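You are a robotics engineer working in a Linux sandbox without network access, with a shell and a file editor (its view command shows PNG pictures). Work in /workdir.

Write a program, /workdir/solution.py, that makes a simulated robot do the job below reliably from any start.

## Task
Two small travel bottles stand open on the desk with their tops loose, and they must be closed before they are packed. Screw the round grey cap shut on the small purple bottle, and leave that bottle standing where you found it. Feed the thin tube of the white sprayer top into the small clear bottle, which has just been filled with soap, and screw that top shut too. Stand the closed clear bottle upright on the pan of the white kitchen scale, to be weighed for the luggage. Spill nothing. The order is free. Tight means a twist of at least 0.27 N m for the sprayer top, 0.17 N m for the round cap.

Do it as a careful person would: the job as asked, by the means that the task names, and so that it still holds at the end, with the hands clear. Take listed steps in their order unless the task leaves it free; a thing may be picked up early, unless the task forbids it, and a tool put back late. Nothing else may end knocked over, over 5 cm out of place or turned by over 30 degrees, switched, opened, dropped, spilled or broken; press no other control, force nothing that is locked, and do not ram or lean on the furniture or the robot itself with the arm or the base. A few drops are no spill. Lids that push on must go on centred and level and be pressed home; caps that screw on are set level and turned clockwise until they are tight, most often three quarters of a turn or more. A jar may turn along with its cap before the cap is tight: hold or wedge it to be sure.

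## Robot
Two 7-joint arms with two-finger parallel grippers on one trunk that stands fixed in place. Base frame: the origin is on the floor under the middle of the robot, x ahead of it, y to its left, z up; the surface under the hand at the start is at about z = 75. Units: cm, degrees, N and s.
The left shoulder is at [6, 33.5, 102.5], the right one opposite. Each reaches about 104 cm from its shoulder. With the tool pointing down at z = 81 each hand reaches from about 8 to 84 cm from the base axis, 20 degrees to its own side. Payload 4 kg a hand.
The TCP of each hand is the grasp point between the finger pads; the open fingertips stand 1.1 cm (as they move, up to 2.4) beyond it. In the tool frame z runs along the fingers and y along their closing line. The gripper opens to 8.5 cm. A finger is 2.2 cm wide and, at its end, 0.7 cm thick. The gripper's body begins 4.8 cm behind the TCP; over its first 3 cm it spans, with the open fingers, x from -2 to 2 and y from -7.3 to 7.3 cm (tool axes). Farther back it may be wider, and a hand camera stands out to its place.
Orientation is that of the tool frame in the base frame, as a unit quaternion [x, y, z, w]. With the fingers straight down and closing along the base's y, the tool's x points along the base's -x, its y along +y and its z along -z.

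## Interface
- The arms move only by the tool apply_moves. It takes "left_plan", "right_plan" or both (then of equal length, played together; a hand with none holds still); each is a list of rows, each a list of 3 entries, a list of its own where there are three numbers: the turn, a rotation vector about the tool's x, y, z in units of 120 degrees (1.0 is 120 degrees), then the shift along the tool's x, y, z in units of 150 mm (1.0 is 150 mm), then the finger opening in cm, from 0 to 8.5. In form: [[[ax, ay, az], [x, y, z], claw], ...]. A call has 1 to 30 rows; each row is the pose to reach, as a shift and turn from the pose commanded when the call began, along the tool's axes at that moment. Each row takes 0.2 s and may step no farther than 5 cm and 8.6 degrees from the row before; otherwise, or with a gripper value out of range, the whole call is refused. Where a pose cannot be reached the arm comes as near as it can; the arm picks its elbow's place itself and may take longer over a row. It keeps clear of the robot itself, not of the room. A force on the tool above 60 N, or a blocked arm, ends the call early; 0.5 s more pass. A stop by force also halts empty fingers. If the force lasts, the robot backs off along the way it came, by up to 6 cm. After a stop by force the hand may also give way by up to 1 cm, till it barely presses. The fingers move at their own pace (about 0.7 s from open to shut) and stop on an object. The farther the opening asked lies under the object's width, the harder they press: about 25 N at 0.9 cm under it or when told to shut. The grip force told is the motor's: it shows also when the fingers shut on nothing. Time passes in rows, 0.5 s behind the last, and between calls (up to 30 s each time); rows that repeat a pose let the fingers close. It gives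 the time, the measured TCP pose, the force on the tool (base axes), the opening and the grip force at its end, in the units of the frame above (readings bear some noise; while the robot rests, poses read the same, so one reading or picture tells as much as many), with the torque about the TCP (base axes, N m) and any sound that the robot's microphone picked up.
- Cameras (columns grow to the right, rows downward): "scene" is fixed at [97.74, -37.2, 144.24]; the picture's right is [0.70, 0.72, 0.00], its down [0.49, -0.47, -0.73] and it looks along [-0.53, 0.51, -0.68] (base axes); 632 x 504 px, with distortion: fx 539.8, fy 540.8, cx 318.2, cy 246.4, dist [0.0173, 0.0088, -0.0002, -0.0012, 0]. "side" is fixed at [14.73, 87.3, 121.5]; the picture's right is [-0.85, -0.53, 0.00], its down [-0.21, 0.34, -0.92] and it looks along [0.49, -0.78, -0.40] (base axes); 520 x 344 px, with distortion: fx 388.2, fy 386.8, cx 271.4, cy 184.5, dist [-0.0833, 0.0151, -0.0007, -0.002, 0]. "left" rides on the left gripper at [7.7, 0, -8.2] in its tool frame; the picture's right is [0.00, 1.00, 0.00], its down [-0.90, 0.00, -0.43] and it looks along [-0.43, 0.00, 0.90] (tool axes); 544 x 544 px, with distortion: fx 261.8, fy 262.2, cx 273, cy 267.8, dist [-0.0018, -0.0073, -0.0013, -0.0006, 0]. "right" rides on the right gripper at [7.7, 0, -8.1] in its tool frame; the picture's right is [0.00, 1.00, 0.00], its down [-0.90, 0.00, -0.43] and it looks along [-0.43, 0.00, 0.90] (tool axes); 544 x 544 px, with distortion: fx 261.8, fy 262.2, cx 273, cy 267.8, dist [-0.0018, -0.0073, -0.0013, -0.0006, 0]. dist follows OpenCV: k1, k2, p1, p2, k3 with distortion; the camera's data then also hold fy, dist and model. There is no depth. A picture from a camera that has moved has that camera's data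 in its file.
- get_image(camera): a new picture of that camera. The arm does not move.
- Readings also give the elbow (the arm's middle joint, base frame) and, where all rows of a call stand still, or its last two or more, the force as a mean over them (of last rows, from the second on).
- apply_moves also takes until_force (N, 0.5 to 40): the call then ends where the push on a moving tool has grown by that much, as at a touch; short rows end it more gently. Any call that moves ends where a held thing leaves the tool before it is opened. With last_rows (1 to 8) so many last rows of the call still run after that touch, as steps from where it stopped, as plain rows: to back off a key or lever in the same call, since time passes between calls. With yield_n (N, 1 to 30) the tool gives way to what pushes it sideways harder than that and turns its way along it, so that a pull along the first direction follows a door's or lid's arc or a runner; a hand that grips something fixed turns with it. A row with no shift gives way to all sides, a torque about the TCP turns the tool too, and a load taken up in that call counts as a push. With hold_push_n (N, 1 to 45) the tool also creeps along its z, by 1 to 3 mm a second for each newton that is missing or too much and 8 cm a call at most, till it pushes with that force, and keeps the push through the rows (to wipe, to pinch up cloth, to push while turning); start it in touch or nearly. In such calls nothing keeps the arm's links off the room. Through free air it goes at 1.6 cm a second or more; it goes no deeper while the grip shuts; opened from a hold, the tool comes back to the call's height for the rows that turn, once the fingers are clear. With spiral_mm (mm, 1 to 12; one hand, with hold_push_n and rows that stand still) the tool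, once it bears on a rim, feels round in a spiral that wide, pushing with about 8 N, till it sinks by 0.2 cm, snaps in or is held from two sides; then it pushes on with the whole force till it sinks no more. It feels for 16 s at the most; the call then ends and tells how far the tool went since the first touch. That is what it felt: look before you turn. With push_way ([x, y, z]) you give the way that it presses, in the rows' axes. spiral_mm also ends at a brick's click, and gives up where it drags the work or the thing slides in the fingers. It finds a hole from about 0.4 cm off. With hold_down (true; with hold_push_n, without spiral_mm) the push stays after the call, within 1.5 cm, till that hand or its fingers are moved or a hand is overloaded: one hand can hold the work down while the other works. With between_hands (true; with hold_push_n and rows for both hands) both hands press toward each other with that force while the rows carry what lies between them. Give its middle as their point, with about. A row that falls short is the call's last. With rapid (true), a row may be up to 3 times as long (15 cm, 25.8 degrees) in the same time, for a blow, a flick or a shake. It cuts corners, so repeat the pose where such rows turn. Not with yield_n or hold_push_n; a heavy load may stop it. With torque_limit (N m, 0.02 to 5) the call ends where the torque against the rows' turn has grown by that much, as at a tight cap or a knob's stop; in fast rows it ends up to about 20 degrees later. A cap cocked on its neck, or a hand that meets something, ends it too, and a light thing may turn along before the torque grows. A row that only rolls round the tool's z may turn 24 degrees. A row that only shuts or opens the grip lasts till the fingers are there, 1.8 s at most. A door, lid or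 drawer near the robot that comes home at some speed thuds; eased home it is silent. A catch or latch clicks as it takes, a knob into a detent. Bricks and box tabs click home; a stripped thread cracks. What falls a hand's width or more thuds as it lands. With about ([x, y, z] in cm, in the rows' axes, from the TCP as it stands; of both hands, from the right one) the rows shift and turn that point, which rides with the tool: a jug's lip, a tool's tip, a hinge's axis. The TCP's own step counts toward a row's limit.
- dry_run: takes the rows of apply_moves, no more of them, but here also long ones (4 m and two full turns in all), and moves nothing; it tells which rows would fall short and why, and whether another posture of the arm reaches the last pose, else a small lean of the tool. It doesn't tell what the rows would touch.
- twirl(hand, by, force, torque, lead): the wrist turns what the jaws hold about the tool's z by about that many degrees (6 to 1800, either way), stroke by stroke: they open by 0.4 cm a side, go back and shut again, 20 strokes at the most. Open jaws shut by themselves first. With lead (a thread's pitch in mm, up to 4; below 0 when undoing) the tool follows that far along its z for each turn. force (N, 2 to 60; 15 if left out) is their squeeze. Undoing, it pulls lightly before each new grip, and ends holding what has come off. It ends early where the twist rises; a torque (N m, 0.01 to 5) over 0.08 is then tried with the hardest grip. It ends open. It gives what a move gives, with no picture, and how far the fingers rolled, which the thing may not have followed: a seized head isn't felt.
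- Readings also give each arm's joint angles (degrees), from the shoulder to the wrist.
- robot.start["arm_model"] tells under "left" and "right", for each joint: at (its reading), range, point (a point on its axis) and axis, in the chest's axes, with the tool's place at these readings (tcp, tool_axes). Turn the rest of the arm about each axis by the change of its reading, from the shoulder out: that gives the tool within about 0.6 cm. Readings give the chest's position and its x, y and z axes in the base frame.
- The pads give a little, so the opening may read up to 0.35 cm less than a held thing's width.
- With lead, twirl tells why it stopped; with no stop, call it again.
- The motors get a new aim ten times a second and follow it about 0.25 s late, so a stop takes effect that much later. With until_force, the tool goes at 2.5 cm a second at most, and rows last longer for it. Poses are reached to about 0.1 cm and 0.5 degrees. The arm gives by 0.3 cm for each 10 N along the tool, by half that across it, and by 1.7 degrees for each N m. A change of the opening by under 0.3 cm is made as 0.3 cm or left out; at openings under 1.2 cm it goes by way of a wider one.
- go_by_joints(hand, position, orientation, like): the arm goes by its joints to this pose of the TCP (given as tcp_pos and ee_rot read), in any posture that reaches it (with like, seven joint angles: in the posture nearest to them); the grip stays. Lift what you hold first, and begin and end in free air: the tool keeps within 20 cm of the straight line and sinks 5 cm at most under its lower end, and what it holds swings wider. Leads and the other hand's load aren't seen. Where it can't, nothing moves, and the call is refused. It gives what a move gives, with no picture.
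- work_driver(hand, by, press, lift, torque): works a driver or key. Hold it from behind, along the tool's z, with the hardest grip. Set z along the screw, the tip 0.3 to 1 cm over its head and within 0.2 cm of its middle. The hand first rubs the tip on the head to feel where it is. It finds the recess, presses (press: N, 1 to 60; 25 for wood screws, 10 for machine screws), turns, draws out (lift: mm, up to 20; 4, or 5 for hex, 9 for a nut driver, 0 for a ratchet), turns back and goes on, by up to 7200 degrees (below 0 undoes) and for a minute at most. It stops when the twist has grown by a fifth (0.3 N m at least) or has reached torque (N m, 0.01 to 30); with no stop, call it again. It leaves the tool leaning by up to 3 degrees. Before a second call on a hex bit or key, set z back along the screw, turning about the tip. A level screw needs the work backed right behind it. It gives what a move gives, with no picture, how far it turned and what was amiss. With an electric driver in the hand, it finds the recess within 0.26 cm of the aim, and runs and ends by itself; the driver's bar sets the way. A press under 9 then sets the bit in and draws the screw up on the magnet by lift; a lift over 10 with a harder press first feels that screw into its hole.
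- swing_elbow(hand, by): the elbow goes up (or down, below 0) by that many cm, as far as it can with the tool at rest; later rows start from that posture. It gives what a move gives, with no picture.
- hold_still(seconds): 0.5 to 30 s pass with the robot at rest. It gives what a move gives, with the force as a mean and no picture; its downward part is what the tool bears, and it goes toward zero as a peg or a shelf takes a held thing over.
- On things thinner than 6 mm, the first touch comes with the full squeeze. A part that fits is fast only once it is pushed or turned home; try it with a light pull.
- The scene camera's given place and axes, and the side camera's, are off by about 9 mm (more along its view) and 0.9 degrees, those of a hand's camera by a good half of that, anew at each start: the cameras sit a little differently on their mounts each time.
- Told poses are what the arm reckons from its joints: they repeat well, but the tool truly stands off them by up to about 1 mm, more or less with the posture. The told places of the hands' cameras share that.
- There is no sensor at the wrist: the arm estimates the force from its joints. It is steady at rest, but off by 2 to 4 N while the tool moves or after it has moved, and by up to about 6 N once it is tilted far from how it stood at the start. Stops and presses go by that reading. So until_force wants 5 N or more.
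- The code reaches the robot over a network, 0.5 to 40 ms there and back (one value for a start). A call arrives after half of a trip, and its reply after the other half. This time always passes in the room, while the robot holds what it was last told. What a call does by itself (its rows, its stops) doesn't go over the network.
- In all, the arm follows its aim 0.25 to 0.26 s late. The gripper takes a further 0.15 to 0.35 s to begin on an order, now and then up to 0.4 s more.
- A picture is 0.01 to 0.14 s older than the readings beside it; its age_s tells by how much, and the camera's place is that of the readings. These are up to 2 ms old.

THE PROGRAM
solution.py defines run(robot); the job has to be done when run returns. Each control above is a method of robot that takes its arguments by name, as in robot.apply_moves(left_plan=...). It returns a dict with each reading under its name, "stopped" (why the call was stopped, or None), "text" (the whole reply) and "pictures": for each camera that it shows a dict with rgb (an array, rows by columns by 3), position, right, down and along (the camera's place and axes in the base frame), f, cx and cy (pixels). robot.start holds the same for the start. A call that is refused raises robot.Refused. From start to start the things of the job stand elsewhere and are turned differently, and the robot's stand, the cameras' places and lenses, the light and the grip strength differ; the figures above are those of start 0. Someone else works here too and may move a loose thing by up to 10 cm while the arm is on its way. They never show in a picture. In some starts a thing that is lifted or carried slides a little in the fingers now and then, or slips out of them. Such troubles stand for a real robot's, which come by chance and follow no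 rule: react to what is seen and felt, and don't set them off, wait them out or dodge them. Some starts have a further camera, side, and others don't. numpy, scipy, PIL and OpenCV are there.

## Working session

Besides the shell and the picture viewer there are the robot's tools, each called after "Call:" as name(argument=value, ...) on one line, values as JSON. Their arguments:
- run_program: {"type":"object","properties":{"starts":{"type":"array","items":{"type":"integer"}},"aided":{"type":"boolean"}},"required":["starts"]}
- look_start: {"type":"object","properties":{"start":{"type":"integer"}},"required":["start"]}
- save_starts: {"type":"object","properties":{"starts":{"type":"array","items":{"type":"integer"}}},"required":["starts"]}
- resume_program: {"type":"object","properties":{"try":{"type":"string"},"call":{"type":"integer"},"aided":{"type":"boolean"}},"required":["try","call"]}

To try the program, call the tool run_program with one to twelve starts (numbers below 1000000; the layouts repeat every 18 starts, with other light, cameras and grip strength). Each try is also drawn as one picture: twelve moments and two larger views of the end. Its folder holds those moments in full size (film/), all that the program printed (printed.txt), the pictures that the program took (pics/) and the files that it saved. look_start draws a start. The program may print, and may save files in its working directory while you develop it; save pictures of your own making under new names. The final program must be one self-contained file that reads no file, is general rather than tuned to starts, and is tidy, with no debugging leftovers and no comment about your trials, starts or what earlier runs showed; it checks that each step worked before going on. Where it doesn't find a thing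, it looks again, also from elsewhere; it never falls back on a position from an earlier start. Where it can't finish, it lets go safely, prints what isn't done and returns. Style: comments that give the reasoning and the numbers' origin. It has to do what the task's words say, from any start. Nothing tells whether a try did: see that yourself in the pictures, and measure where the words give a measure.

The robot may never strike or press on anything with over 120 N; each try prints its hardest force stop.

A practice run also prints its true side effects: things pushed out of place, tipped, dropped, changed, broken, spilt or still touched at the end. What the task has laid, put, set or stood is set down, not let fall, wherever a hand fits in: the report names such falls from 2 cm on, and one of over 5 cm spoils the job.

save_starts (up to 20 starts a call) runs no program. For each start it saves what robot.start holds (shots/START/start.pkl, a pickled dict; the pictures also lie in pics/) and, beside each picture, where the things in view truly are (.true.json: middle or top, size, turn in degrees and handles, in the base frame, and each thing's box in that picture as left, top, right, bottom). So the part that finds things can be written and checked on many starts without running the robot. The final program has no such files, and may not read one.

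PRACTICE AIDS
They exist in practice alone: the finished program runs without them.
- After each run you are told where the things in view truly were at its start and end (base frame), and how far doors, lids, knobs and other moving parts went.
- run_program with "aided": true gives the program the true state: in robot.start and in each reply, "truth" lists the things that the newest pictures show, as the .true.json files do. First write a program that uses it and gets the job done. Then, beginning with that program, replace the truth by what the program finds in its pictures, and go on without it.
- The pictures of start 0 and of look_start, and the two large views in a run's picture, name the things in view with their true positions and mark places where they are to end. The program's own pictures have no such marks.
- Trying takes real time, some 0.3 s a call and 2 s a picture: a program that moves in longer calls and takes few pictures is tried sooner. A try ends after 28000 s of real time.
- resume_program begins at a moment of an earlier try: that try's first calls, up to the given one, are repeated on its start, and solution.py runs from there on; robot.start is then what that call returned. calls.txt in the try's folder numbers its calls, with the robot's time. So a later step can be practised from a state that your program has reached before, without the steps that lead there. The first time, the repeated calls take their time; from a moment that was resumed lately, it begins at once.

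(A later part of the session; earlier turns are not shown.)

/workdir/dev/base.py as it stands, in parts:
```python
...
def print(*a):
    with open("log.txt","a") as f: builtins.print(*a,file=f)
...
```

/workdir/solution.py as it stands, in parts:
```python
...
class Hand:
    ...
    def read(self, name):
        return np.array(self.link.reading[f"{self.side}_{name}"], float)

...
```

View /tmp/a.png

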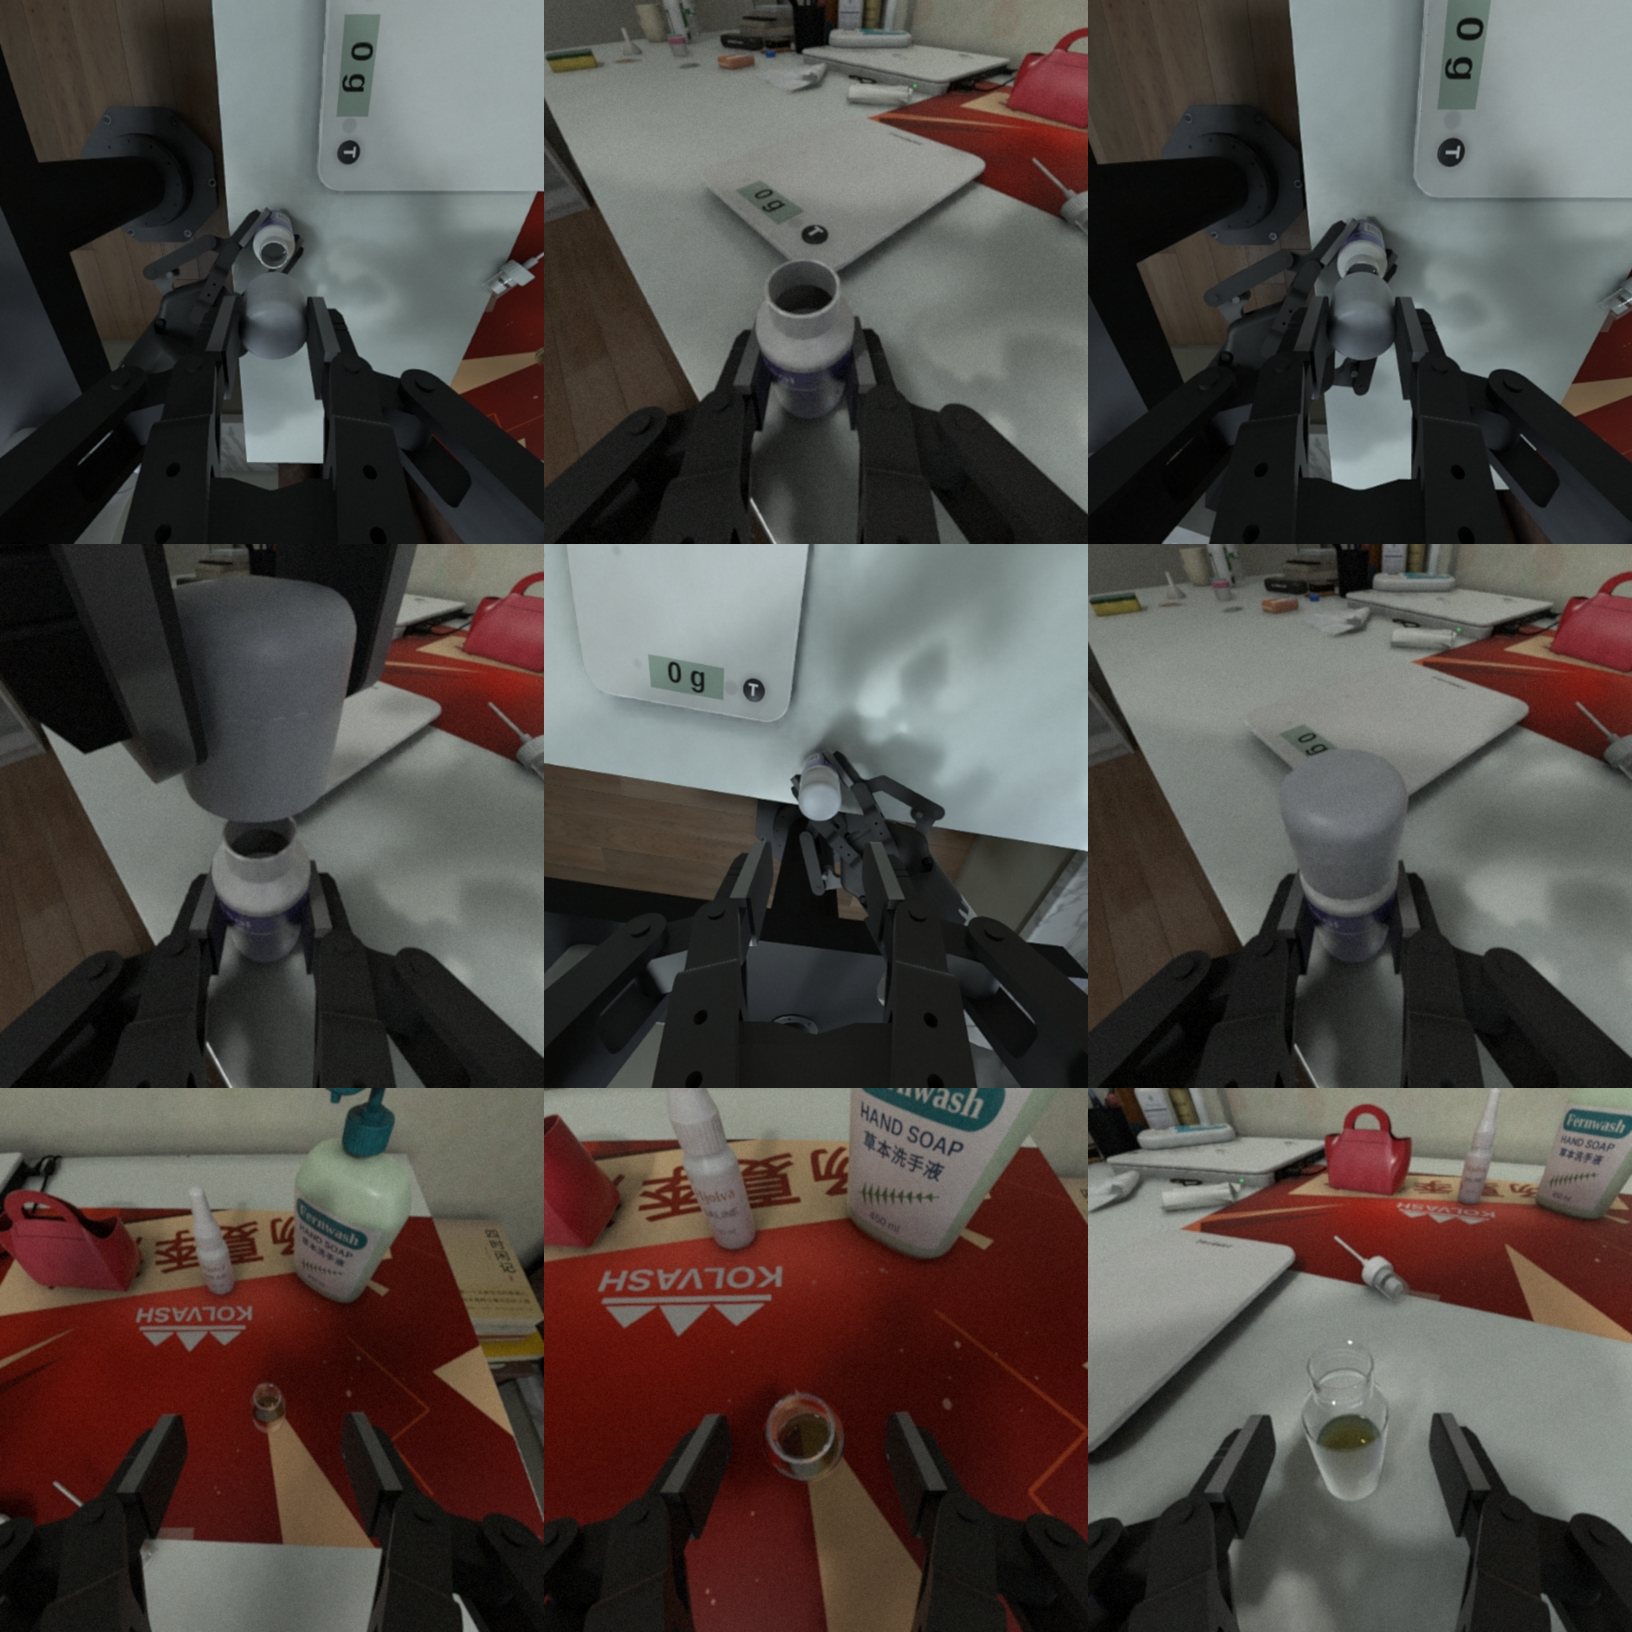

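View /tmp/b.png

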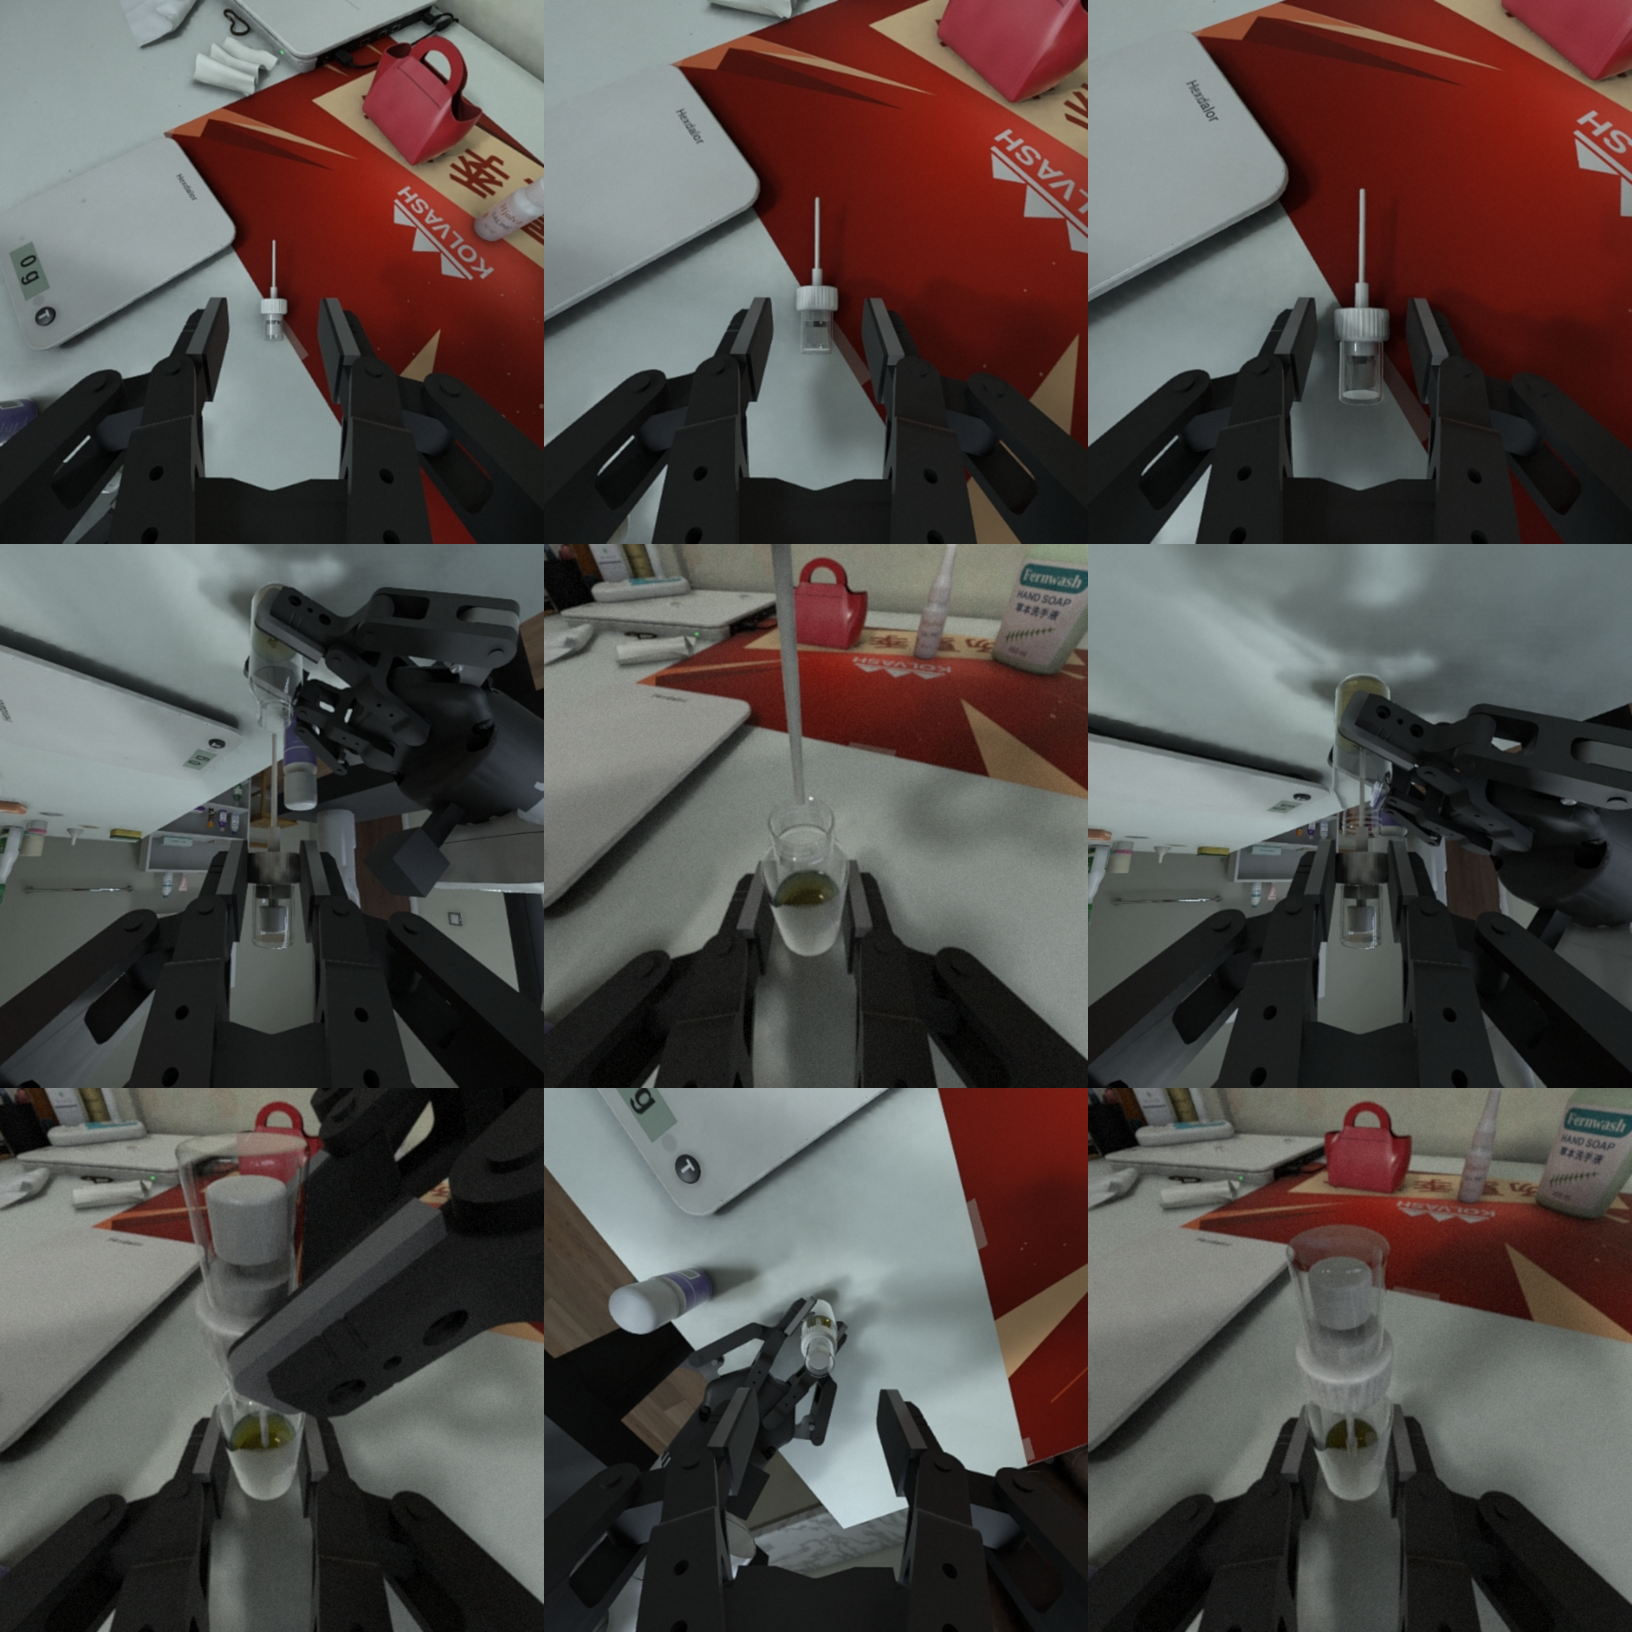

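```bash
cd /workdir && for s in 3 5 16; do echo == $s; grep -E '^stroke|##' runs/015_start$s/log.txt | cut -c1-118; done; grep -l twirl dev/*.py; grep -h -A3 -i "twirl" runs/0*/log.txt | head -20 | cut -c1-300
```

```text
== 3
stroke 0 ff 21 35 turned 80 z 10.22 rel -23 bot -68 topz 83.1 | top -0.03 -0.00 -0.04 | hold -0.03 -0.08 -0.06 | Fh [0
stroke 1 ff 20 35 turned 160 z 10.02 rel -103 bot -68 topz 83.1 | top -0.06 0.07 0.04 | hold 0.05 0.02 -0.00 | Fh [ 1.
stroke 2 ff 20 35 turned 240 z 9.77 rel 177 bot -68 topz 83.0 | top -0.01 0.00 0.08 | hold -0.09 -0.09 -0.09 | Fh [ 2.
stroke 3 ff 20 35 turned 320 z 9.81 rel 97 bot -68 topz 82.9 | top -0.41 -0.41 -0.09 | hold 0.09 0.08 0.05 | Fh [ 1. -
stroke 4 ff 20 34 turned 399 z 9.76 rel 57 bot -68 topz 82.9 | top -0.01 0.13 0.20 | hold -0.13 -0.18 -0.28 | Fh [ 1. 
stroke 5 ff 17 35 turned 479 z 9.62 rel 57 bot -68 topz 82.9 | top -0.17 -0.21 0.24 | hold -0.04 -0.02 -0.34 | Fh [ 0.
stroke 0 ff 35 35 turned 80 z 9.71 rel 60 bot 167 topz 80.1 | top 0.05 0.07 0.05 | hold -0.12 -0.10 -0.00 | Fh [ 1.  0
stroke 1 ff 34 35 turned 160 z 9.53 rel -20 bot 167 topz 80.0 | top -0.08 -0.09 0.07 | hold -0.02 -0.05 0.02 | Fh [ 3.
stroke 2 ff 35 34 turned 240 z 9.38 rel -100 bot 167 topz 80.0 | top 0.34 0.19 0.03 | hold 0.06 -0.02 -0.05 | Fh [ 3. 
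stroke 3 ff 35 35 turned 320 z 9.26 rel -179 bot 167 topz 79.9 | top 0.01 0.02 0.01 | hold -0.04 -0.07 -0.13 | Fh [ 5.
stroke 4 ff 35 34 turned 400 z 9.23 rel 132 bot 167 topz 79.9 | top 0.00 0.10 0.06 | hold 0.10 0.07 -0.08 | Fh [ 7. -4
stroke 5 ff 35 35 turned 479 z 9.21 rel 132 bot 167 topz 79.9 | top -0.05 0.07 -0.02 | hold -0.13 -0.13 -0.16 | Fh [ 8
stroke 6 ff 35 34 turned 559 z 9.30 rel 155 bot 167 topz 79.9 | top -0.06 0.03 0.02 | hold 0.22 0.04 0.03 | Fh [10. -5
## Setback: the right hand fell short of its goal
stroke 0 ff 35 35 turned 80 z 9.57 rel -178 bot 168 topz 79.9 | top 0.10 0.07 0.01 | hold -0.10 -0.12 0.00 | Fh [ 0. -
stroke 1 ff 34 35 turned 161 z 9.35 rel 101 bot 168 topz 79.9 | top -0.08 -0.15 -0.13 | hold -0.00 -0.04 -0.03 | Fh [-
stroke 2 ff 34 35 turned 241 z 9.20 rel 21 bot 168 topz 79.8 | top 0.12 0.16 0.06 | hold -0.04 -0.04 0.03 | Fh [-2.  2
stroke 3 ff 35 35 turned 319 z 9.05 rel -40 bot 168 topz 79.8 | top -0.21 -0.18 0.56 | hold -0.07 -0.08 -0.73 | Fh [-2
stroke 4 ff 35 35 turned 398 z 8.93 rel -40 bot 136 topz 79.8 | top -0.16 -0.12 0.62 | hold 0.07 0.18 -0.84 | Fh [-4. 
## Setback: the right hand fell short of its goal
stroke 0 ff 35 35 turned 79 z 9.56 rel -41 bot 136 topz 79.8 | top 0.10 0.05 0.47 | hold -0.14 -0.14 -0.63 | Fh [1. 0.
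stroke 1 ff 35 35 turned 158 z 9.33 rel -40 bot 134 topz 79.8 | top 0.01 -0.10 0.61 | hold 0.19 0.18 -0.52 | Fh [-2.  
## Setback: the right hand fell short of its goal
stroke 0 ff 35 35 turned 79 z 9.59 rel -40 bot 135 topz 79.8 | top 0.31 0.16 0.48 | hold 0.05 0.03 -0.52 | Fh [ 2.  0.
stroke 1 ff 34 35 turned 159 z 9.60 rel -40 bot 134 topz 79.8 | top 0.01 -0.02 0.45 | hold 0.19 0.07 -0.34 | Fh [ 3. -
## Setback: the right hand fell short of its goal
stroke 0 ff 35 35 turned 79 z 9.57 rel -40 bot 135 topz 79.8 | top 0.04 0.07 0.35 | hold 0.15 0.09 -0.46 | Fh [ 1. -1.
stroke 1 ff 35 35 turned 158 z 9.35 rel -40 bot 135 topz 79.8 | top 0.04 -0.04 0.49 | hold 0.06 0.13 -0.43 | Fh [-2. -
== 5
stroke 0 ff 22 42 turned 80 z 10.22 rel 44 bot 137 topz 83.1 | top -0.14 -0.13 -0.01 | hold -0.01 0.00 -0.04 | Fh [ 0.
stroke 1 ff 20 42 turned 160 z 10.05 rel -35 bot 136 topz 83.1 | top 0.13 0.04 0.23 | hold 0.17 0.10 -0.05 | Fh [ 0. -
stroke 2 ff 19 42 turned 240 z 9.83 rel -115 bot 136 topz 83.0 | top -0.04 0.02 0.08 | hold 0.03 -0.09 0.06 | Fh [3. 0
stroke 3 ff 21 42 turned 320 z 9.62 rel 165 bot 136 topz 82.9 | top -0.06 -0.03 0.00 | hold 0.14 0.02 0.02 | Fh [1. 1.
stroke 4 ff 20 42 turned 399 z 9.43 rel 124 bot 136 topz 82.9 | top -0.10 -0.11 0.31 | hold -0.23 -0.11 -0.31 | Fh [ 2
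stroke 5 ff 20 42 turned 479 z 9.25 rel 124 bot 136 topz 82.9 | top 0.06 0.10 0.36 | hold 0.19 0.21 -0.22 | Fh [-1. -1
stroke 6 ff 20 42 turned 558 z 9.07 rel 124 bot 136 topz 82.9 | top -0.06 -0.05 0.26 | hold -0.26 -0.26 -0.47 | Fh [1.
stroke 7 ff 19 42 turned 638 z 8.72 rel 124 bot 136 topz 82.9 | top -0.10 -0.15 0.31 | hold 0.29 0.32 -0.11 | Fh [-2. 
stroke 8 ff 20 42 turned 717 z 8.32 rel 124 bot 136 topz 82.9 | top 0.05 0.03 0.43 | hold 0.19 0.23 -0.31 | Fh [ 1.  0
stroke 9 ff 20 42 turned 796 z 8.18 rel 124 bot 136 topz 82.9 | top 0.17 0.04 0.49 | hold -0.38 -0.25 -0.40 | Fh [ 1. 
stroke 0 ff 42 42 turned 80 z 9.56 rel -87 bot 115 topz 80.1 | top 0.09 0.11 0.01 | hold -0.23 -0.19 -0.09 | Fh [0. 0.
stroke 1 ff 42 42 turned 160 z 9.29 rel -166 bot 115 topz 80.0 | top 0.03 0.04 0.01 | hold 0.43 0.03 0.03 | Fh [-1. -2
stroke 2 ff 42 42 turned 240 z 9.04 rel 113 bot 115 topz 80.0 | top -0.08 -0.04 -0.11 | hold -0.16 -0.18 -0.11 | Fh [ 
stroke 3 ff 42 42 turned 320 z 8.77 rel 33 bot 115 topz 79.9 | top 0.09 0.23 0.01 | hold 0.14 0.25 0.24 | Fh [-2. -2. 
stroke 4 ff 42 42 turned 400 z 8.56 rel -48 bot 115 topz 79.9 | top 0.02 -0.01 -0.07 | hold 0.18 0.06 -0.28 | Fh [-1. 
stroke 5 ff 42 42 turned 480 z 8.40 rel -128 bot 115 topz 79.8 | top -0.11 -0.09 -0.03 | hold -0.15 -0.03 -0.07 | Fh [
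stroke 6 ff 42 42 turned 560 z 8.24 rel 177 bot 115 topz 79.8 | top -0.25 -0.22 0.29 | hold -0.07 -0.20 -0.21 | Fh [-1
stroke 7 ff 42 42 turned 639 z 8.26 rel 174 bot 115 topz 79.8 | top 0.02 -0.09 0.43 | hold 0.23 0.16 -0.24 | Fh [-2. -
stroke 8 ff 42 42 turned 718 z 8.24 rel 173 bot 115 topz 79.8 | top 0.06 0.18 0.47 | hold -0.05 -0.15 -0.29 | Fh [ 1. 
stroke 9 ff 42 42 turned 797 z 8.25 rel 173 bot 115 topz 79.8 | top -0.17 -0.14 0.47 | hold 0.23 0.22 -0.32 | Fh [-0. 
== 16
stroke 0 ff 19 37 turned 80 z 10.26 rel 172 bot 98 topz 83.1 | top 0.07 0.08 0.02 | hold -0.04 -0.05 -0.07 | Fh [-0. -
stroke 1 ff 18 38 turned 159 z 10.16 rel 92 bot 98 topz 83.1 | top -0.08 -0.06 0.02 | hold 0.23 0.20 0.18 | Fh [ 0. -1
stroke 2 ff 18 37 turned 239 z 9.98 rel 12 bot 98 topz 83.0 | top 0.02 0.06 -0.02 | hold -0.25 -0.18 -0.20 | Fh [ 1. -
stroke 3 ff 17 37 turned 319 z 9.73 rel -68 bot 98 topz 82.9 | top -0.01 -0.02 0.05 | hold 0.22 0.10 0.10 | Fh [ 2. -0
stroke 4 ff 18 37 turned 398 z 9.45 rel -108 bot 98 topz 82.9 | top 0.07 0.05 0.39 | hold -0.34 -0.35 -0.62 | Fh [2. 0
stroke 5 ff 17 37 turned 478 z 8.99 rel -108 bot 98 topz 82.9 | top -0.11 -0.09 0.31 | hold 0.48 0.29 -0.22 | Fh [ 0. 
stroke 6 ff 17 37 turned 558 z 8.79 rel -108 bot 98 topz 82.9 | top 0.03 0.08 0.38 | hold -0.26 -0.20 -0.61 | Fh [2. 1
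stroke 7 ff 18 37 turned 638 z 8.50 rel -108 bot 98 topz 82.9 | top -0.15 -0.12 0.37 | hold -0.04 -0.05 -0.30 | Fh [-0
stroke 0 ff 36 36 turned 80 z 9.55 rel 121 bot -64 topz 80.1 | top -0.05 -0.09 0.05 | hold -0.04 0.11 -0.03 | Fh [ 2. 
stroke 1 ff 37 37 turned 160 z 9.56 rel 40 bot -64 topz 80.0 | top 0.09 0.12 0.22 | hold 0.07 -0.01 -0.04 | Fh [-1. -1
stroke 2 ff 37 37 turned 240 z 9.67 rel -40 bot -64 topz 80.0 | top -0.05 -0.10 0.06 | hold -0.12 -0.12 -0.07 | Fh [ 0
stroke 3 ff 37 37 turned 320 z 9.79 rel -120 bot -64 topz 79.9 | top -0.29 -0.28 -0.17 | hold 0.24 0.25 -0.03 | Fh [ 0
stroke 4 ff 37 37 turned 400 z 9.84 rel 160 bot -64 topz 79.9 | top 0.11 0.08 -0.07 | hold -0.12 -0.14 -0.03 | Fh [0. 
stroke 5 ff 37 37 turned 481 z 9.83 rel 79 bot -64 topz 79.8 | top -0.08 -0.10 0.09 | hold 0.07 0.02 0.04 | Fh [ 0. -2
stroke 6 ff 37 37 turned 560 z 9.65 rel 20 bot -74 topz 79.8 | top -0.17 -0.30 0.56 | hold -0.28 -0.25 -0.90 | Fh [-1.
stroke 7 ff 37 37 turned 639 z 9.81 rel 20 bot -75 topz 79.8 | top -0.09 -0.15 0.47 | hold 0.18 0.22 -0.43 | Fh [ 1. -
## Setback: the right hand fell short of its goal
stroke 0 ff 37 37 turned 79 z 9.65 rel 20 bot -74 topz 79.8 | top -0.09 -0.08 0.71 | hold -0.16 -0.16 -0.66 | Fh [-1. 
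stroke 1 ff 37 37 turned 158 z 9.44 rel 20 bot -74 topz 79.8 | top 0.15 0.18 0.63 | hold 0.24 0.07 -0.72 | Fh [ 3. -1.
dev/e7.py
dev/e8.py
twirl yaw -60 z 83.94 Fz -1.4 Tz -0.08 g 0.0/3.58| hold Tz -0.04 Fz 3.7| cap [58.1, -18.0, 79.8] -63.0 0 bot -168.0 fingers rolled: 40.0 strokes: 1
t: 120.8
left_tcp_pos: [57.66, -17.3, 79.65]
left_ee_rot: [0.71, -0.409, 0.496, 0.288]
--
twirl yaw -23 z 83.84 Fz -0.9 Tz -0.25 g 0.0/3.71| hold Tz 0.20 Fz 2.6| cap [58.1, -18.0, 79.8] -83.0 1 bot -169.0 fingers rolled: 1.0 strokes: 2 stopped: the twist at the wrist rose to the torque asked for
twirl yaw -60 z 84.06 Fz 1.5 Tz -0.13 g 0.0/3.71| hold Tz 0.06 Fz 1.5| cap [58.1, -18.0, 79.8] -84.0 0 bot -169.0 fingers rolled: 40.0 strokes: 1
twirl yaw -34 z 83.98 Fz 0.5 Tz -0.18 g 0.1/3.71| hold Tz 0.10 Fz 4.0| cap [58.1, -18.0, 79.8] -84.0 0 bot -169.0 fingers rolled: 2.0 strokes: 2 stopped: the twist at the wrist rose to the torque asked for
```

```bash
cd /workdir && sed -n 28,62p runs/015_start3/log.txt | cut -c1-170; sed -n 36,50p runs/015_start2/calls.txt | cut -c1-150
```

```text
42 t54 ap r n1 p[44.5 -7.9 85.2] q[ 45  34  19 100 -14  49 -21] o4.20/0 F[0 0 1]  
stroke 0 ff 21 35 turned 80 z 10.22 rel -23 bot -68 topz 83.1 | top -0.03 -0.00 -0.04 | hold -0.03 -0.08 -0.06 | Fh [0. 0. 0.] [ 2.  1. -0.]
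44 t55 ap r n5 p[44.5 -7.8 85.1] q[ 15  37 -28  99  22  50  27] o4.20/0 F[1 0 0]  
45 t56 ap r n1 p[44.4 -7.8 85.1] q[ 15  37 -28  99  22  50  28] o3.08/20 F[-1  1  1]  
46 t59 ap r n8 p[44.5 -7.8 85. ] q[ 29  34  -6 100   5  47 -37] o3.08/20 F[-1  0  5]  
47 t61 ap r n1 p[44.5 -7.8 85. ] q[ 29  34  -6 100   5  47 -37] o4.20/0 F[1 1 1]  
stroke 1 ff 20 35 turned 160 z 10.02 rel -103 bot -68 topz 83.1 | top -0.06 0.07 0.04 | hold 0.05 0.02 -0.00 | Fh [ 1. -0. -1.] [ 2.  0. -0.]
49 t62 ap r n4 p[44.6 -7.9 84.8] q[ -2  51 -61  98  49  63   5] o4.20/0 F[1 0 0]  
50 t64 ap r n1 p[44.5 -7.8 84.8] q[ -2  50 -61  98  49  63   5] o3.08/20 F[-2  1  0]  
51 t66 ap r n8 p[44.5 -7.8 84.8] q[  8  41 -40  99  31  52 -60] o3.08/20 F[-2  1  4]  
52 t67 ap r n1 p[44.6 -7.9 84.6] q[  8  41 -39  98  32  53 -61] o4.20/0 F[-1  0  0]  
stroke 2 ff 20 35 turned 240 z 9.77 rel 177 bot -68 topz 83.0 | top -0.01 0.00 0.08 | hold -0.09 -0.09 -0.09 | Fh [ 2. -1. -1.] [ 1. -0. -1.]
54 t69 ap r n4 p[44.5 -7.8 84.9] q[ -5  57 -72  99  58  70  -2] o4.20/0 F[0 0 1]  
55 t70 ap r n1 p[44.4 -7.8 84.9] q[ -5  57 -72  99  58  70  -2] o3.08/20 F[0 1 1]  
56 t73 ap r n8 p[44.5 -7.8 84.8] q[  2  45 -52  99  42  57 -70] o3.08/20 F[ 0 -1  2]  
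57 t74 ap r n1 p[44.5 -7.8 84.7] q[  2  46 -52  98  42  58 -70] o4.20/0 F[1 0 0]  
stroke 3 ff 20 35 turned 320 z 9.81 rel 97 bot -68 topz 82.9 | top -0.41 -0.41 -0.09 | hold 0.09 0.08 0.05 | Fh [ 1. -0.  0.] [ 1.  0. -0.]
59 t76 ap r n5 p[44.6 -7.9 84.9] q[ -7  62 -79  98  63  76  -6] o4.20/0 F[0 0 0]  
60 t77 ap r n1 p[44.5 -7.8 84.9] q[ -7  62 -79  98  63  76  -6] o3.04/20 F[-2  1  0]  
61 t80 ap r n8 p[44.6 -7.9 84.8] q[ -2  50 -60  99  49  62 -75] o3.11/20 F[ 2 -1  4]  
62 t81 ap r n1 p[44.5 -7.8 84.6] q[ -2  50 -60  99  49  62 -76] o4.23/0 F[1 0 0]  
stroke 4 ff 20 34 turned 399 z 9.76 rel 57 bot -68 topz 82.9 | top -0.01 0.13 0.20 | hold -0.13 -0.18 -0.28 | Fh [ 1. -0.  0.] [-2. -0.  0.]
64 t83 ap r n5 p[44.5 -7.9 84.9] q[ -7  62 -79  98  63  77  -5] o4.23/0 F[ 0 -1  1]  
65 t84 ap r n1 p[44.5 -7.9 84.9] q[ -7  62 -79  98  63  77  -5] o3.11/17 F[ 0 -1  0]  
66 t87 ap r n8 p[44.6 -7.9 84.6] q[ -2  50 -60  98  49  62 -75] o3.11/18 F[1 1 4]  
67 t88 ap r n1 p[44.5 -7.9 84.5] q[ -2  50 -60  98  49  62 -75] o4.23/0 F[1 1 1]  
stroke 5 ff 17 35 turned 479 z 9.62 rel 57 bot -68 topz 82.9 | top -0.17 -0.21 0.24 | hold -0.04 -0.02 -0.34 | Fh [ 0.  0. -0.] [-1.  0.  0.]
69 t89 ap r n3 p[44.5 -7.8 92.9] q[ -4  44 -67  92  42  73 -70] o4.23/0 F[0 0 0]  
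72 t90 ap l n1 p[43.8 -8.5 78.5] q[  75   75    0   62 -123  -90   38] o6.61/0 F[ 1  0 -2]  
73 t92 ap l n5 p[ 40.1 -11.5  90.2] q[  78   66   -2   59 -123 -100   46] o6.61/0 F[ 0  0 -3]  
74 t96 ap l n1 p[ 40.2 -11.5  90.1] q[  78   66   -2   59 -123 -100   46] o6.61/0 F[ 0  0 -3]  
75 t99 go r n0 p[ 53.7 -14.  105. ] q[-11  13 -39 102  15  39 -19] o4.23/0 F[ 0 -1 -2]  
76 t102 go r n0 p[ 44.  -46.7  97. ] q[-29   7  -3 118 -14  37  37] o4.23/0 F[1 1 0]  
77 t105 go l n0 p[60.4 -9.5 98.1] q[  58   50   -2   63 -122  -70   74] o6.61/0 F[ 0 -1 -1]  
78 t107 go l n0 p[76.8  0.3 89.9] q[  40   56    2   66 -118  -43   84] o6.61/0 F[ 2  0 -2]  
36 43.4 s apply_moves
37 43.4 s get_image
38 43.4 s get_image
39 44.3 s apply_moves
40 46.5 s apply_moves
41 47.7 s apply_moves
42 50.3 s apply_moves
43 51.8 s apply_moves
44 51.9 s get_image
45 53.3 s apply_moves
46 54.6 s apply_moves
47 57.2 s apply_moves
48 58.2 s apply_moves
49 58.2 s get_image
50 59.9 s apply_moves
```

```bash
cd /workdir && n=$(grep -n "sprayer short" runs/015_start3/log.txt | head -1 | cut -d: -f1); sed -n "$((n)),$((n+48))p" runs/015_start3/log.txt | grep -v ^stroke | cut -c1-130
```

```text
sprayer short 0.08317361488580843
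124 t160 ap r n1 p[ 56.1 -14.3  83.9] q[40 67  0 53 37 98 43] o3.57/0 F[1 1 1]  
125 t162 ap r n5 p[ 56.2 -11.6  90.7] q[ 42  65   0  43  36 108  49] o3.57/0 F[0 0 1]  
126 t163 ap r n1 p[ 56.2 -11.6  90.7] q[ 42  65   0  43  36 108  49] o5.42/0 F[0 0 1]  
127 t166 go r n0 p[ 56.  -15.9  92. ] q[19 36  0 80  0 64 51] o5.42/0 F[ 0 -1 -1]  
130 t167 ap r n2 p[ 56.  -15.9  87.5] q[18 39 -1 84  0 57 51] o5.42/0 F[ 0 -1  1]  
131 t168 ap r n3 p[ 56.1 -15.9  84.7] q[18 41 -1 85  0 54 51] o3.57/0 F[1 0 1]  
132 t169 ap r n1 p[ 56.  -15.9  84.8] q[18 41 -1 85  0 54 51] o2.45/35 F[-1  0  2]  
133 t172 ap r n8 p[ 56.  -15.9  84.7] q[ 30  42  19  86 -16  55 -16] o2.45/35 F[-2  1  7]  
134 t174 ap r n1 p[ 56.  -15.9  84.7] q[ 30  42  19  86 -16  55 -16] o3.53/0 F[0 0 2]  
136 t175 ap r n4 p[ 56.3 -15.9  84.6] q[ -2  48 -38  84  32  60  27] o3.53/0 F[0 1 0]  
137 t176 ap r n1 p[ 56.1 -15.9  84.6] q[ -2  48 -38  84  31  60  28] o2.42/34 F[-2  1  2]  
138 t179 ap r n8 p[ 56.2 -15.8  84.5] q[  9  43 -16  84  13  55 -39] o2.42/34 F[-3  1  5]  
139 t181 ap r n1 p[ 56.  -15.8  84.6] q[  9  43 -16  84  13  55 -38] o3.53/0 F[1 0 1]  
141 t183 ap r n4 p[ 56.4 -16.1  84.4] q[-13  61 -68  84  58  74  10] o3.53/0 F[1 0 1]  
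142 t184 ap r n1 p[ 56.1 -15.9  84.5] q[-13  61 -68  84  57  75  10] o2.42/35 F[-2  1  2]  
143 t186 ap r n8 p[ 56.1 -15.8  84.4] q[ -7  52 -49  84  41  64 -60] o2.42/34 F[-4  2  5]  
144 t188 ap r n1 p[ 56.  -15.8  84.4] q[ -7  52 -49  84  41  64 -60] o3.53/0 F[1 0 0]  
146 t190 ap r n5 p[ 56.4 -16.2  84.3] q[-15  67 -78  84  66  81   6] o3.53/0 F[-1 -1  1]  
147 t191 ap r n1 p[ 56.2 -16.   84.3] q[-15  67 -78  84  66  81   6] o2.42/35 F[-5  0  3]  
148 t194 ap r n8 p[ 56.1 -15.9  84.3] q[-12  58 -62  84  52  70 -66] o2.42/34 F[-6  4  6]  
149 t196 ap r n1 p[ 56.  -15.8  84.3] q[-12  58 -61  84  52  70 -66] o3.53/0 F[0 0 1]  
151 t198 ap r n4 p[ 56.5 -16.3  84.2] q[-15  66 -76  84  65  80   6] o3.53/1 F[0 3 0]  
152 t199 ap r n1 p[ 56.3 -16.1  84.3] q[-15  66 -76  84  64  80   6] o2.42/35 F[-5  4  3]  
153 t202 ap r n8 p[ 56.1 -15.9  84.2] q[-11  56 -59  84  50  69 -66] o2.42/35 F[-8  6  6]  
154 t204 ap r n1 p[ 55.9 -15.8  84.2] q[-11  56 -59  84  50  69 -65] o3.53/0 F[0 1 0]  
156 t206 ap r n4 p[ 56.6 -16.3  84.2] q[-15  64 -74  84  63  78   7] o3.57/2 F[-3  5  1]  
157 t207 ap r n1 p[ 56.3 -16.1  84.3] q[-15  65 -74  84  63  78   7] o2.42/35 F[-7  5  4]  
158 t210 ap r n8 p[ 56.3 -15.9  84.2] q[-10  55 -57  84  48  67 -64] o2.42/35 F[-10   7   4]  
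159 t212 ap r n1 p[ 56.  -15.8  84.2] q[-10  55 -56  84  48  68 -64] o3.53/0 F[1 1 0]  
161 t214 ap r n4 p[ 56.7 -16.3  84.3] q[-16  67 -78  84  67  81   4] o3.60/3 F[-3  3  1]  
162 t215 ap r n1 p[ 56.4 -16.1  84.4] q[-16  67 -79  84  67  81   4] o2.42/35 F[-8  5  3]  
163 t218 ap r n8 p[ 56.2 -15.9  84.3] q[-12  58 -62  84  53  70 -68] o2.42/35 F[-10   6   6]  
164 t220 ap r n1 p[ 55.9 -15.8  84.3] q[-12  58 -62  84  53  70 -68] o3.53/0 F[2 0 1]  
166 t222 ap r n4 p[ 56.8 -16.4  84.3] q[-16  66 -76  84  64  79   6] o3.64/4 F[-6  6  1]  
## Setback: the right hand fell short of its goal
167 t225 ap r n1 p[ 56.6 -16.3  84.3] q[-16  66 -76  84  64  79   7] o6.65/0 F[0 0 0]  
168 t226 ap r n3 p[ 56.5 -16.4  92.2] q[-15  60 -79  78  59  87   9] o6.65/0 F[2 0 0]  
169 t228 ap l n1 p[ 55.2 -16.4  78.5] q[  68   84   -2   38 -111  -87   56] o6.61/0 F[ 0  0 -1]  
170 t229 ap l n5 p[ 51.1 -18.8  90.2] q[  72   74   -5   40 -111  -94   62] o6.61/0 F[ 0  0 -2]  
172 t230 ap l n1 p[ 51.2 -18.8  90.2] q[  72   74   -5   40 -111  -94   63] o6.61/0 F[ 0  0 -2]  
173 t233 go r n0 p[ 61.2 -39.9 109. ] q[-30  20 -38  84  26  57  24] o6.65/0 F[0 0 0]  
```

```bash
cd /workdir && awk '$2>166 && $2<173' runs/015_start3/calls.txt; cat > dev/e11.py <<'E'
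exec(open('/workdir/dev/base.py').read())
E
cat dev/base.py > solution.py; cat >> solution.py <<'E'

def show(tag,r,robot,h='right',g='left'):
    T={t['name']:t for t in robot.get_image(camera=g)['truth']}
    A,B=T['sprayer top'],T['travel spray bottle']
    R=Rot.from_quat(r[h+'_ee_rot']).as_matrix()
    ex=' '.join(x for x in r['text'].split('\n') if not x.startswith(('left','right','chest')))[:200]
    print(tag,'p',r[h+'_tcp_pos'],'yaw %.0f tilt %.1f %.1f'%(np.degrees(np.arctan2(R[1,0],R[0,0])),*np.degrees(R[:2,2])),'q',np.round(r[h+'_joint angles']).astype(int),'o',r[h+'_opening'],'F',np.round(r[h+'_wrist_force']),'Tz',r[h+'_wrist_torque'][2],'| rel',(A['yaw']-B['yaw']+180)%360-180,'bot',B['yaw'],B['centre'],B['tilt'],'|',ex)
def run(robot):
    show('start',robot.start,robot)
    for by in (80,100,160,200,200,100):
        r=robot.twirl(hand='right',by=by,force=20,torque=0.4,lead=2.5)
        show('twirl %d'%by,r,robot)
E
```

```text
130 166.7 s apply_moves
131 167.8 s apply_moves
132 169.0 s apply_moves
133 171.6 s apply_moves
```

Call:
resume_program(try="runs/015_start3", call=131, aided=true)

```text
start 3: the program ran to its end; ended at 280 s after 13 calls; force stops 0; side effects: travel is still touched; picture: runs/016_start3/film.png
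truly, at the start (base frame, cm): cooling lotion bottle middle [44.5, -7.9, 78.7], turned -68.0 degrees; travel spray bottle middle [81.2, 1.4, 78.9], turned 166.0 degrees; kitchen scale pan top [59.8, 5.3, 76.8], turned -90.0 degrees; kitchen scale tare button middle [49.4, -0.2, 76.9], slid to -0.0 (shut 0.0, open 0.2); round cap middle [52.0, -17.0, 76.5], turned -90.0 degrees; kitchen scale middle [58.0, 5.3, 75.9], turned -90.0 degrees; clear sprayer hood middle [66.5, -12.1, 76.1], turned -24.0 degrees; sprayer button middle [66.5, -12.2, 76.1], slid to -0.0 (shut 0.0, open 0.4); sprayer top middle [69.1, -8.3, 76.6], turned -24.0 degrees
truly, at the end (base frame, cm): cooling lotion bottle middle [44.5, -7.9, 78.7], turned -68.0 degrees; travel spray bottle middle [56.0, -15.9, 78.9], turned 171.0 degrees; kitchen scale pan top [59.8, 5.3, 76.8], turned -90.0 degrees; clear sprayer hood middle [56.0, -15.9, 84.4], turned 131.0 degrees; sprayer button middle [56.0, -15.9, 84.5], slid to -0.0 (shut 0.0, open 0.4); sprayer top middle [56.0, -15.9, 79.8], turned 131.0 degrees; round cap middle [44.5, -7.9, 82.9], turned -11.0 degrees; right desk drawer middle [59.0, -10.3, 64.9], slid to 0.0 (shut 0.0, open 35.0); kitchen scale tare button middle [49.4, -0.2, 76.9], slid to -0.0 (shut 0.0, open 0.2); kitchen scale middle [58.0, 5.3, 75.9], turned -90.0 degrees; pointed cap middle [92.6, -16.5, 84.1], turned -90.0 degrees; saline bottle middle [92.6, -16.5, 78.7], turned -90.0 degrees; hand soap pump middle [92.6, -28.6, 93.7], slid to -0.0 (shut 0.0, open 1.3); hand soap bottle middle [93.4, -29.3, 82.8], turned -132.0 degrees; hand soap bottle collar middle [93.4, -29.3, 83.6], turned -132.0 degrees; leather pouch middle [95.3, -0.2, 78.9]
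truly, parts that move: kitchen scale tare button slides from 0 (shut) to 2 (open) mm: -0 at the start, -0 to -0 on the way, -0 at the end; sprayer button slides from 0 (shut) to 4 (open) mm: -0 at the start, -0 to -0 on the way, -0 at the end; right desk drawer slides from 0 (shut) to 350 (open) mm: 0 at the start, 0 to 0 on the way, 0 at the end; hand soap pump slides from 0 (shut) to 13 (open) mm: -0 at the start, -0 to -0 on the way, -0 at the end; left desk drawer slides from 0 (shut) to 350 (open) mm: 0 at the start, 0 to 0 on the way, 0 at the end
```

```bash
cd /workdir && cat runs/016_start3/log.txt | cut -c1-330
```

```text
start p [56.08, -15.92, 84.64] yaw 70 tilt -0.2 0.1 q [18 41 -1 85  0 54 51] o 3.57 F [ 1. -0.  1.] Tz 0.06 | rel 140.0 bot 167.0 [56.0, -15.9, 78.9] 0 | t: 167.8
twirl 80 p [55.99, -15.91, 84.66] yaw -10 tilt -0.3 0.3 q [ 27  41  14  86 -12  55 -19] o 3.6 F [ 1. -0.  1.] Tz 0.08 | rel 60.0 bot 167.0 [56.0, -15.9, 78.9] 0 | t: 175.1 fingers rolled: 80.0 strokes: 2
twirl 100 p [56.02, -15.92, 84.59] yaw -110 tilt -0.2 0.3 q [  38   44   34   86  -28   58 -107] o 3.6 F [2. 0. 1.] Tz 0.09 | rel -41.0 bot 167.0 [56.1, -15.9, 78.9] 1 | t: 183.4 fingers rolled: 100.0 strokes: 2
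twirl 160 p [56.07, -15.9, 84.7] yaw -149 tilt -0.2 0.4 q [  42   46   42   86  -34   61 -141] o 3.64 F [1. 0. 0.] Tz -0.01 | rel 159.0 bot 168.0 [56.1, -15.9, 78.9] 1 | t: 208.8 fingers rolled: 160.0 strokes: 3
twirl 200 p [56.04, -15.91, 84.68] yaw -164 tilt 0.3 -0.3 q [  44   47   45   87  -35   61 -155] o 3.71 F [2. 1. 0.] Tz -0.03 | rel -40.0 bot 170.0 [56.0, -15.9, 78.9] 1 | t: 248.5 fingers rolled: 163.0 strokes: 5 stopped: the twist at the wrist rose to the torque asked for
twirl 200 p [56.04, -15.97, 84.7] yaw -105 tilt -0.0 -0.2 q [  36   43   30   86  -24   57 -105] o 3.71 F [ 1. -0.  1.] Tz -0.15 | rel -40.0 bot 171.0 [56.0, -15.9, 78.9] 0 | t: 268.2 fingers rolled: 2.0 strokes: 2 stopped: the twist at the wrist rose to the torque asked for
twirl 100 p [56.04, -15.98, 84.72] yaw -107 tilt -0.2 0.0 q [  36   43   30   86  -24   57 -107] o 3.6 F [0. 0. 0.] Tz -0.09 | rel -40.0 bot 171.0 [56.0, -15.9, 78.9] 0 | t: 279.7 fingers rolled: 2.0 strokes: 2 stopped: the twist at the wrist rose to the torque asked for
```

```bash
cd /workdir && python - <<'E'
s=open('solution.py').read()
s=s[:s.index('def run(robot):')]+'''def run(robot):
    show('start',robot.start,robot)
    for k in range(9):
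        r=robot.twirl(hand='right',by=80,force=15,torque=0.4,lead=2.5)
        show('twirl',r,robot)
        a=r['fingers rolled']
        n=int(a/10)+1 if k<4 else int(a/20)+1
        r=robot.apply_moves(right_plan=[[[0,0,-a*(i+1)/n/120],[0,0,0],3.6] for i in range(n)])
        show(' back',r,robot)
    print({k:v for k,v in robot.twirl(hand='right',by=20,force=15,torque=0.6,lead=2.5).items() if not k.startswith(('left','right','chest','truth','text','pict'))})
    show('end',r,robot)
'''
open('solution.py','w').write(s)
E
```

```text
(no output)
```

Call:
resume_program(try="runs/015_start3", call=131, aided=true)

```text
start 3: the program ran to its end; ended at 279 s after 39 calls; force stops 0; side effects: travel is still touched; picture: runs/017_start3/film.png
truly, at the start (base frame, cm): cooling lotion bottle middle [44.5, -7.9, 78.7], turned -68.0 degrees; travel spray bottle middle [81.2, 1.4, 78.9], turned 166.0 degrees; kitchen scale pan top [59.8, 5.3, 76.8], turned -90.0 degrees; kitchen scale tare button middle [49.4, -0.2, 76.9], slid to -0.0 (shut 0.0, open 0.2); round cap middle [52.0, -17.0, 76.5], turned -90.0 degrees; kitchen scale middle [58.0, 5.3, 75.9], turned -90.0 degrees; clear sprayer hood middle [66.5, -12.1, 76.1], turned -24.0 degrees; sprayer button middle [66.5, -12.2, 76.1], slid to -0.0 (shut 0.0, open 0.4); sprayer top middle [69.1, -8.3, 76.6], turned -24.0 degrees
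truly, at the end (base frame, cm): cooling lotion bottle middle [44.5, -7.9, 78.7], turned -68.0 degrees; travel spray bottle middle [56.0, -16.0, 78.9], turned 172.0 degrees; kitchen scale pan top [59.8, 5.3, 76.8], turned -90.0 degrees; sprayer button middle [55.9, -16.0, 84.5], slid to -0.0 (shut 0.0, open 0.4); clear sprayer hood middle [55.9, -16.0, 84.4], turned 132.0 degrees; sprayer top middle [56.0, -16.0, 79.8], turned 132.0 degrees; round cap middle [44.5, -7.9, 82.9], turned -11.0 degrees; right desk drawer middle [59.0, -10.3, 64.9], slid to 0.0 (shut 0.0, open 35.0); kitchen scale tare button middle [49.4, -0.2, 76.9], slid to -0.0 (shut 0.0, open 0.2); kitchen scale middle [58.0, 5.3, 75.9], turned -90.0 degrees; pointed cap middle [92.6, -16.5, 84.1], turned -90.0 degrees; saline bottle middle [92.6, -16.5, 78.7], turned -90.0 degrees; hand soap bottle middle [93.4, -29.3, 82.8], turned -132.0 degrees; hand soap pump middle [92.6, -28.6, 93.7], slid to -0.0 (shut 0.0, open 1.3); hand soap bottle collar middle [93.4, -29.3, 83.6], turned -132.0 degrees; leather pouch middle [95.3, -0.2, 78.9]
truly, parts that move: kitchen scale tare button slides from 0 (shut) to 2 (open) mm: -0 at the start, -0 to -0 on the way, -0 at the end; sprayer button slides from 0 (shut) to 4 (open) mm: -0 at the start, -0 to -0 on the way, -0 at the end; right desk drawer slides from 0 (shut) to 350 (open) mm: 0 at the start, 0 to 0 on the way, 0 at the end; hand soap pump slides from 0 (shut) to 13 (open) mm: -0 at the start, -0 to -0 on the way, -0 at the end
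```

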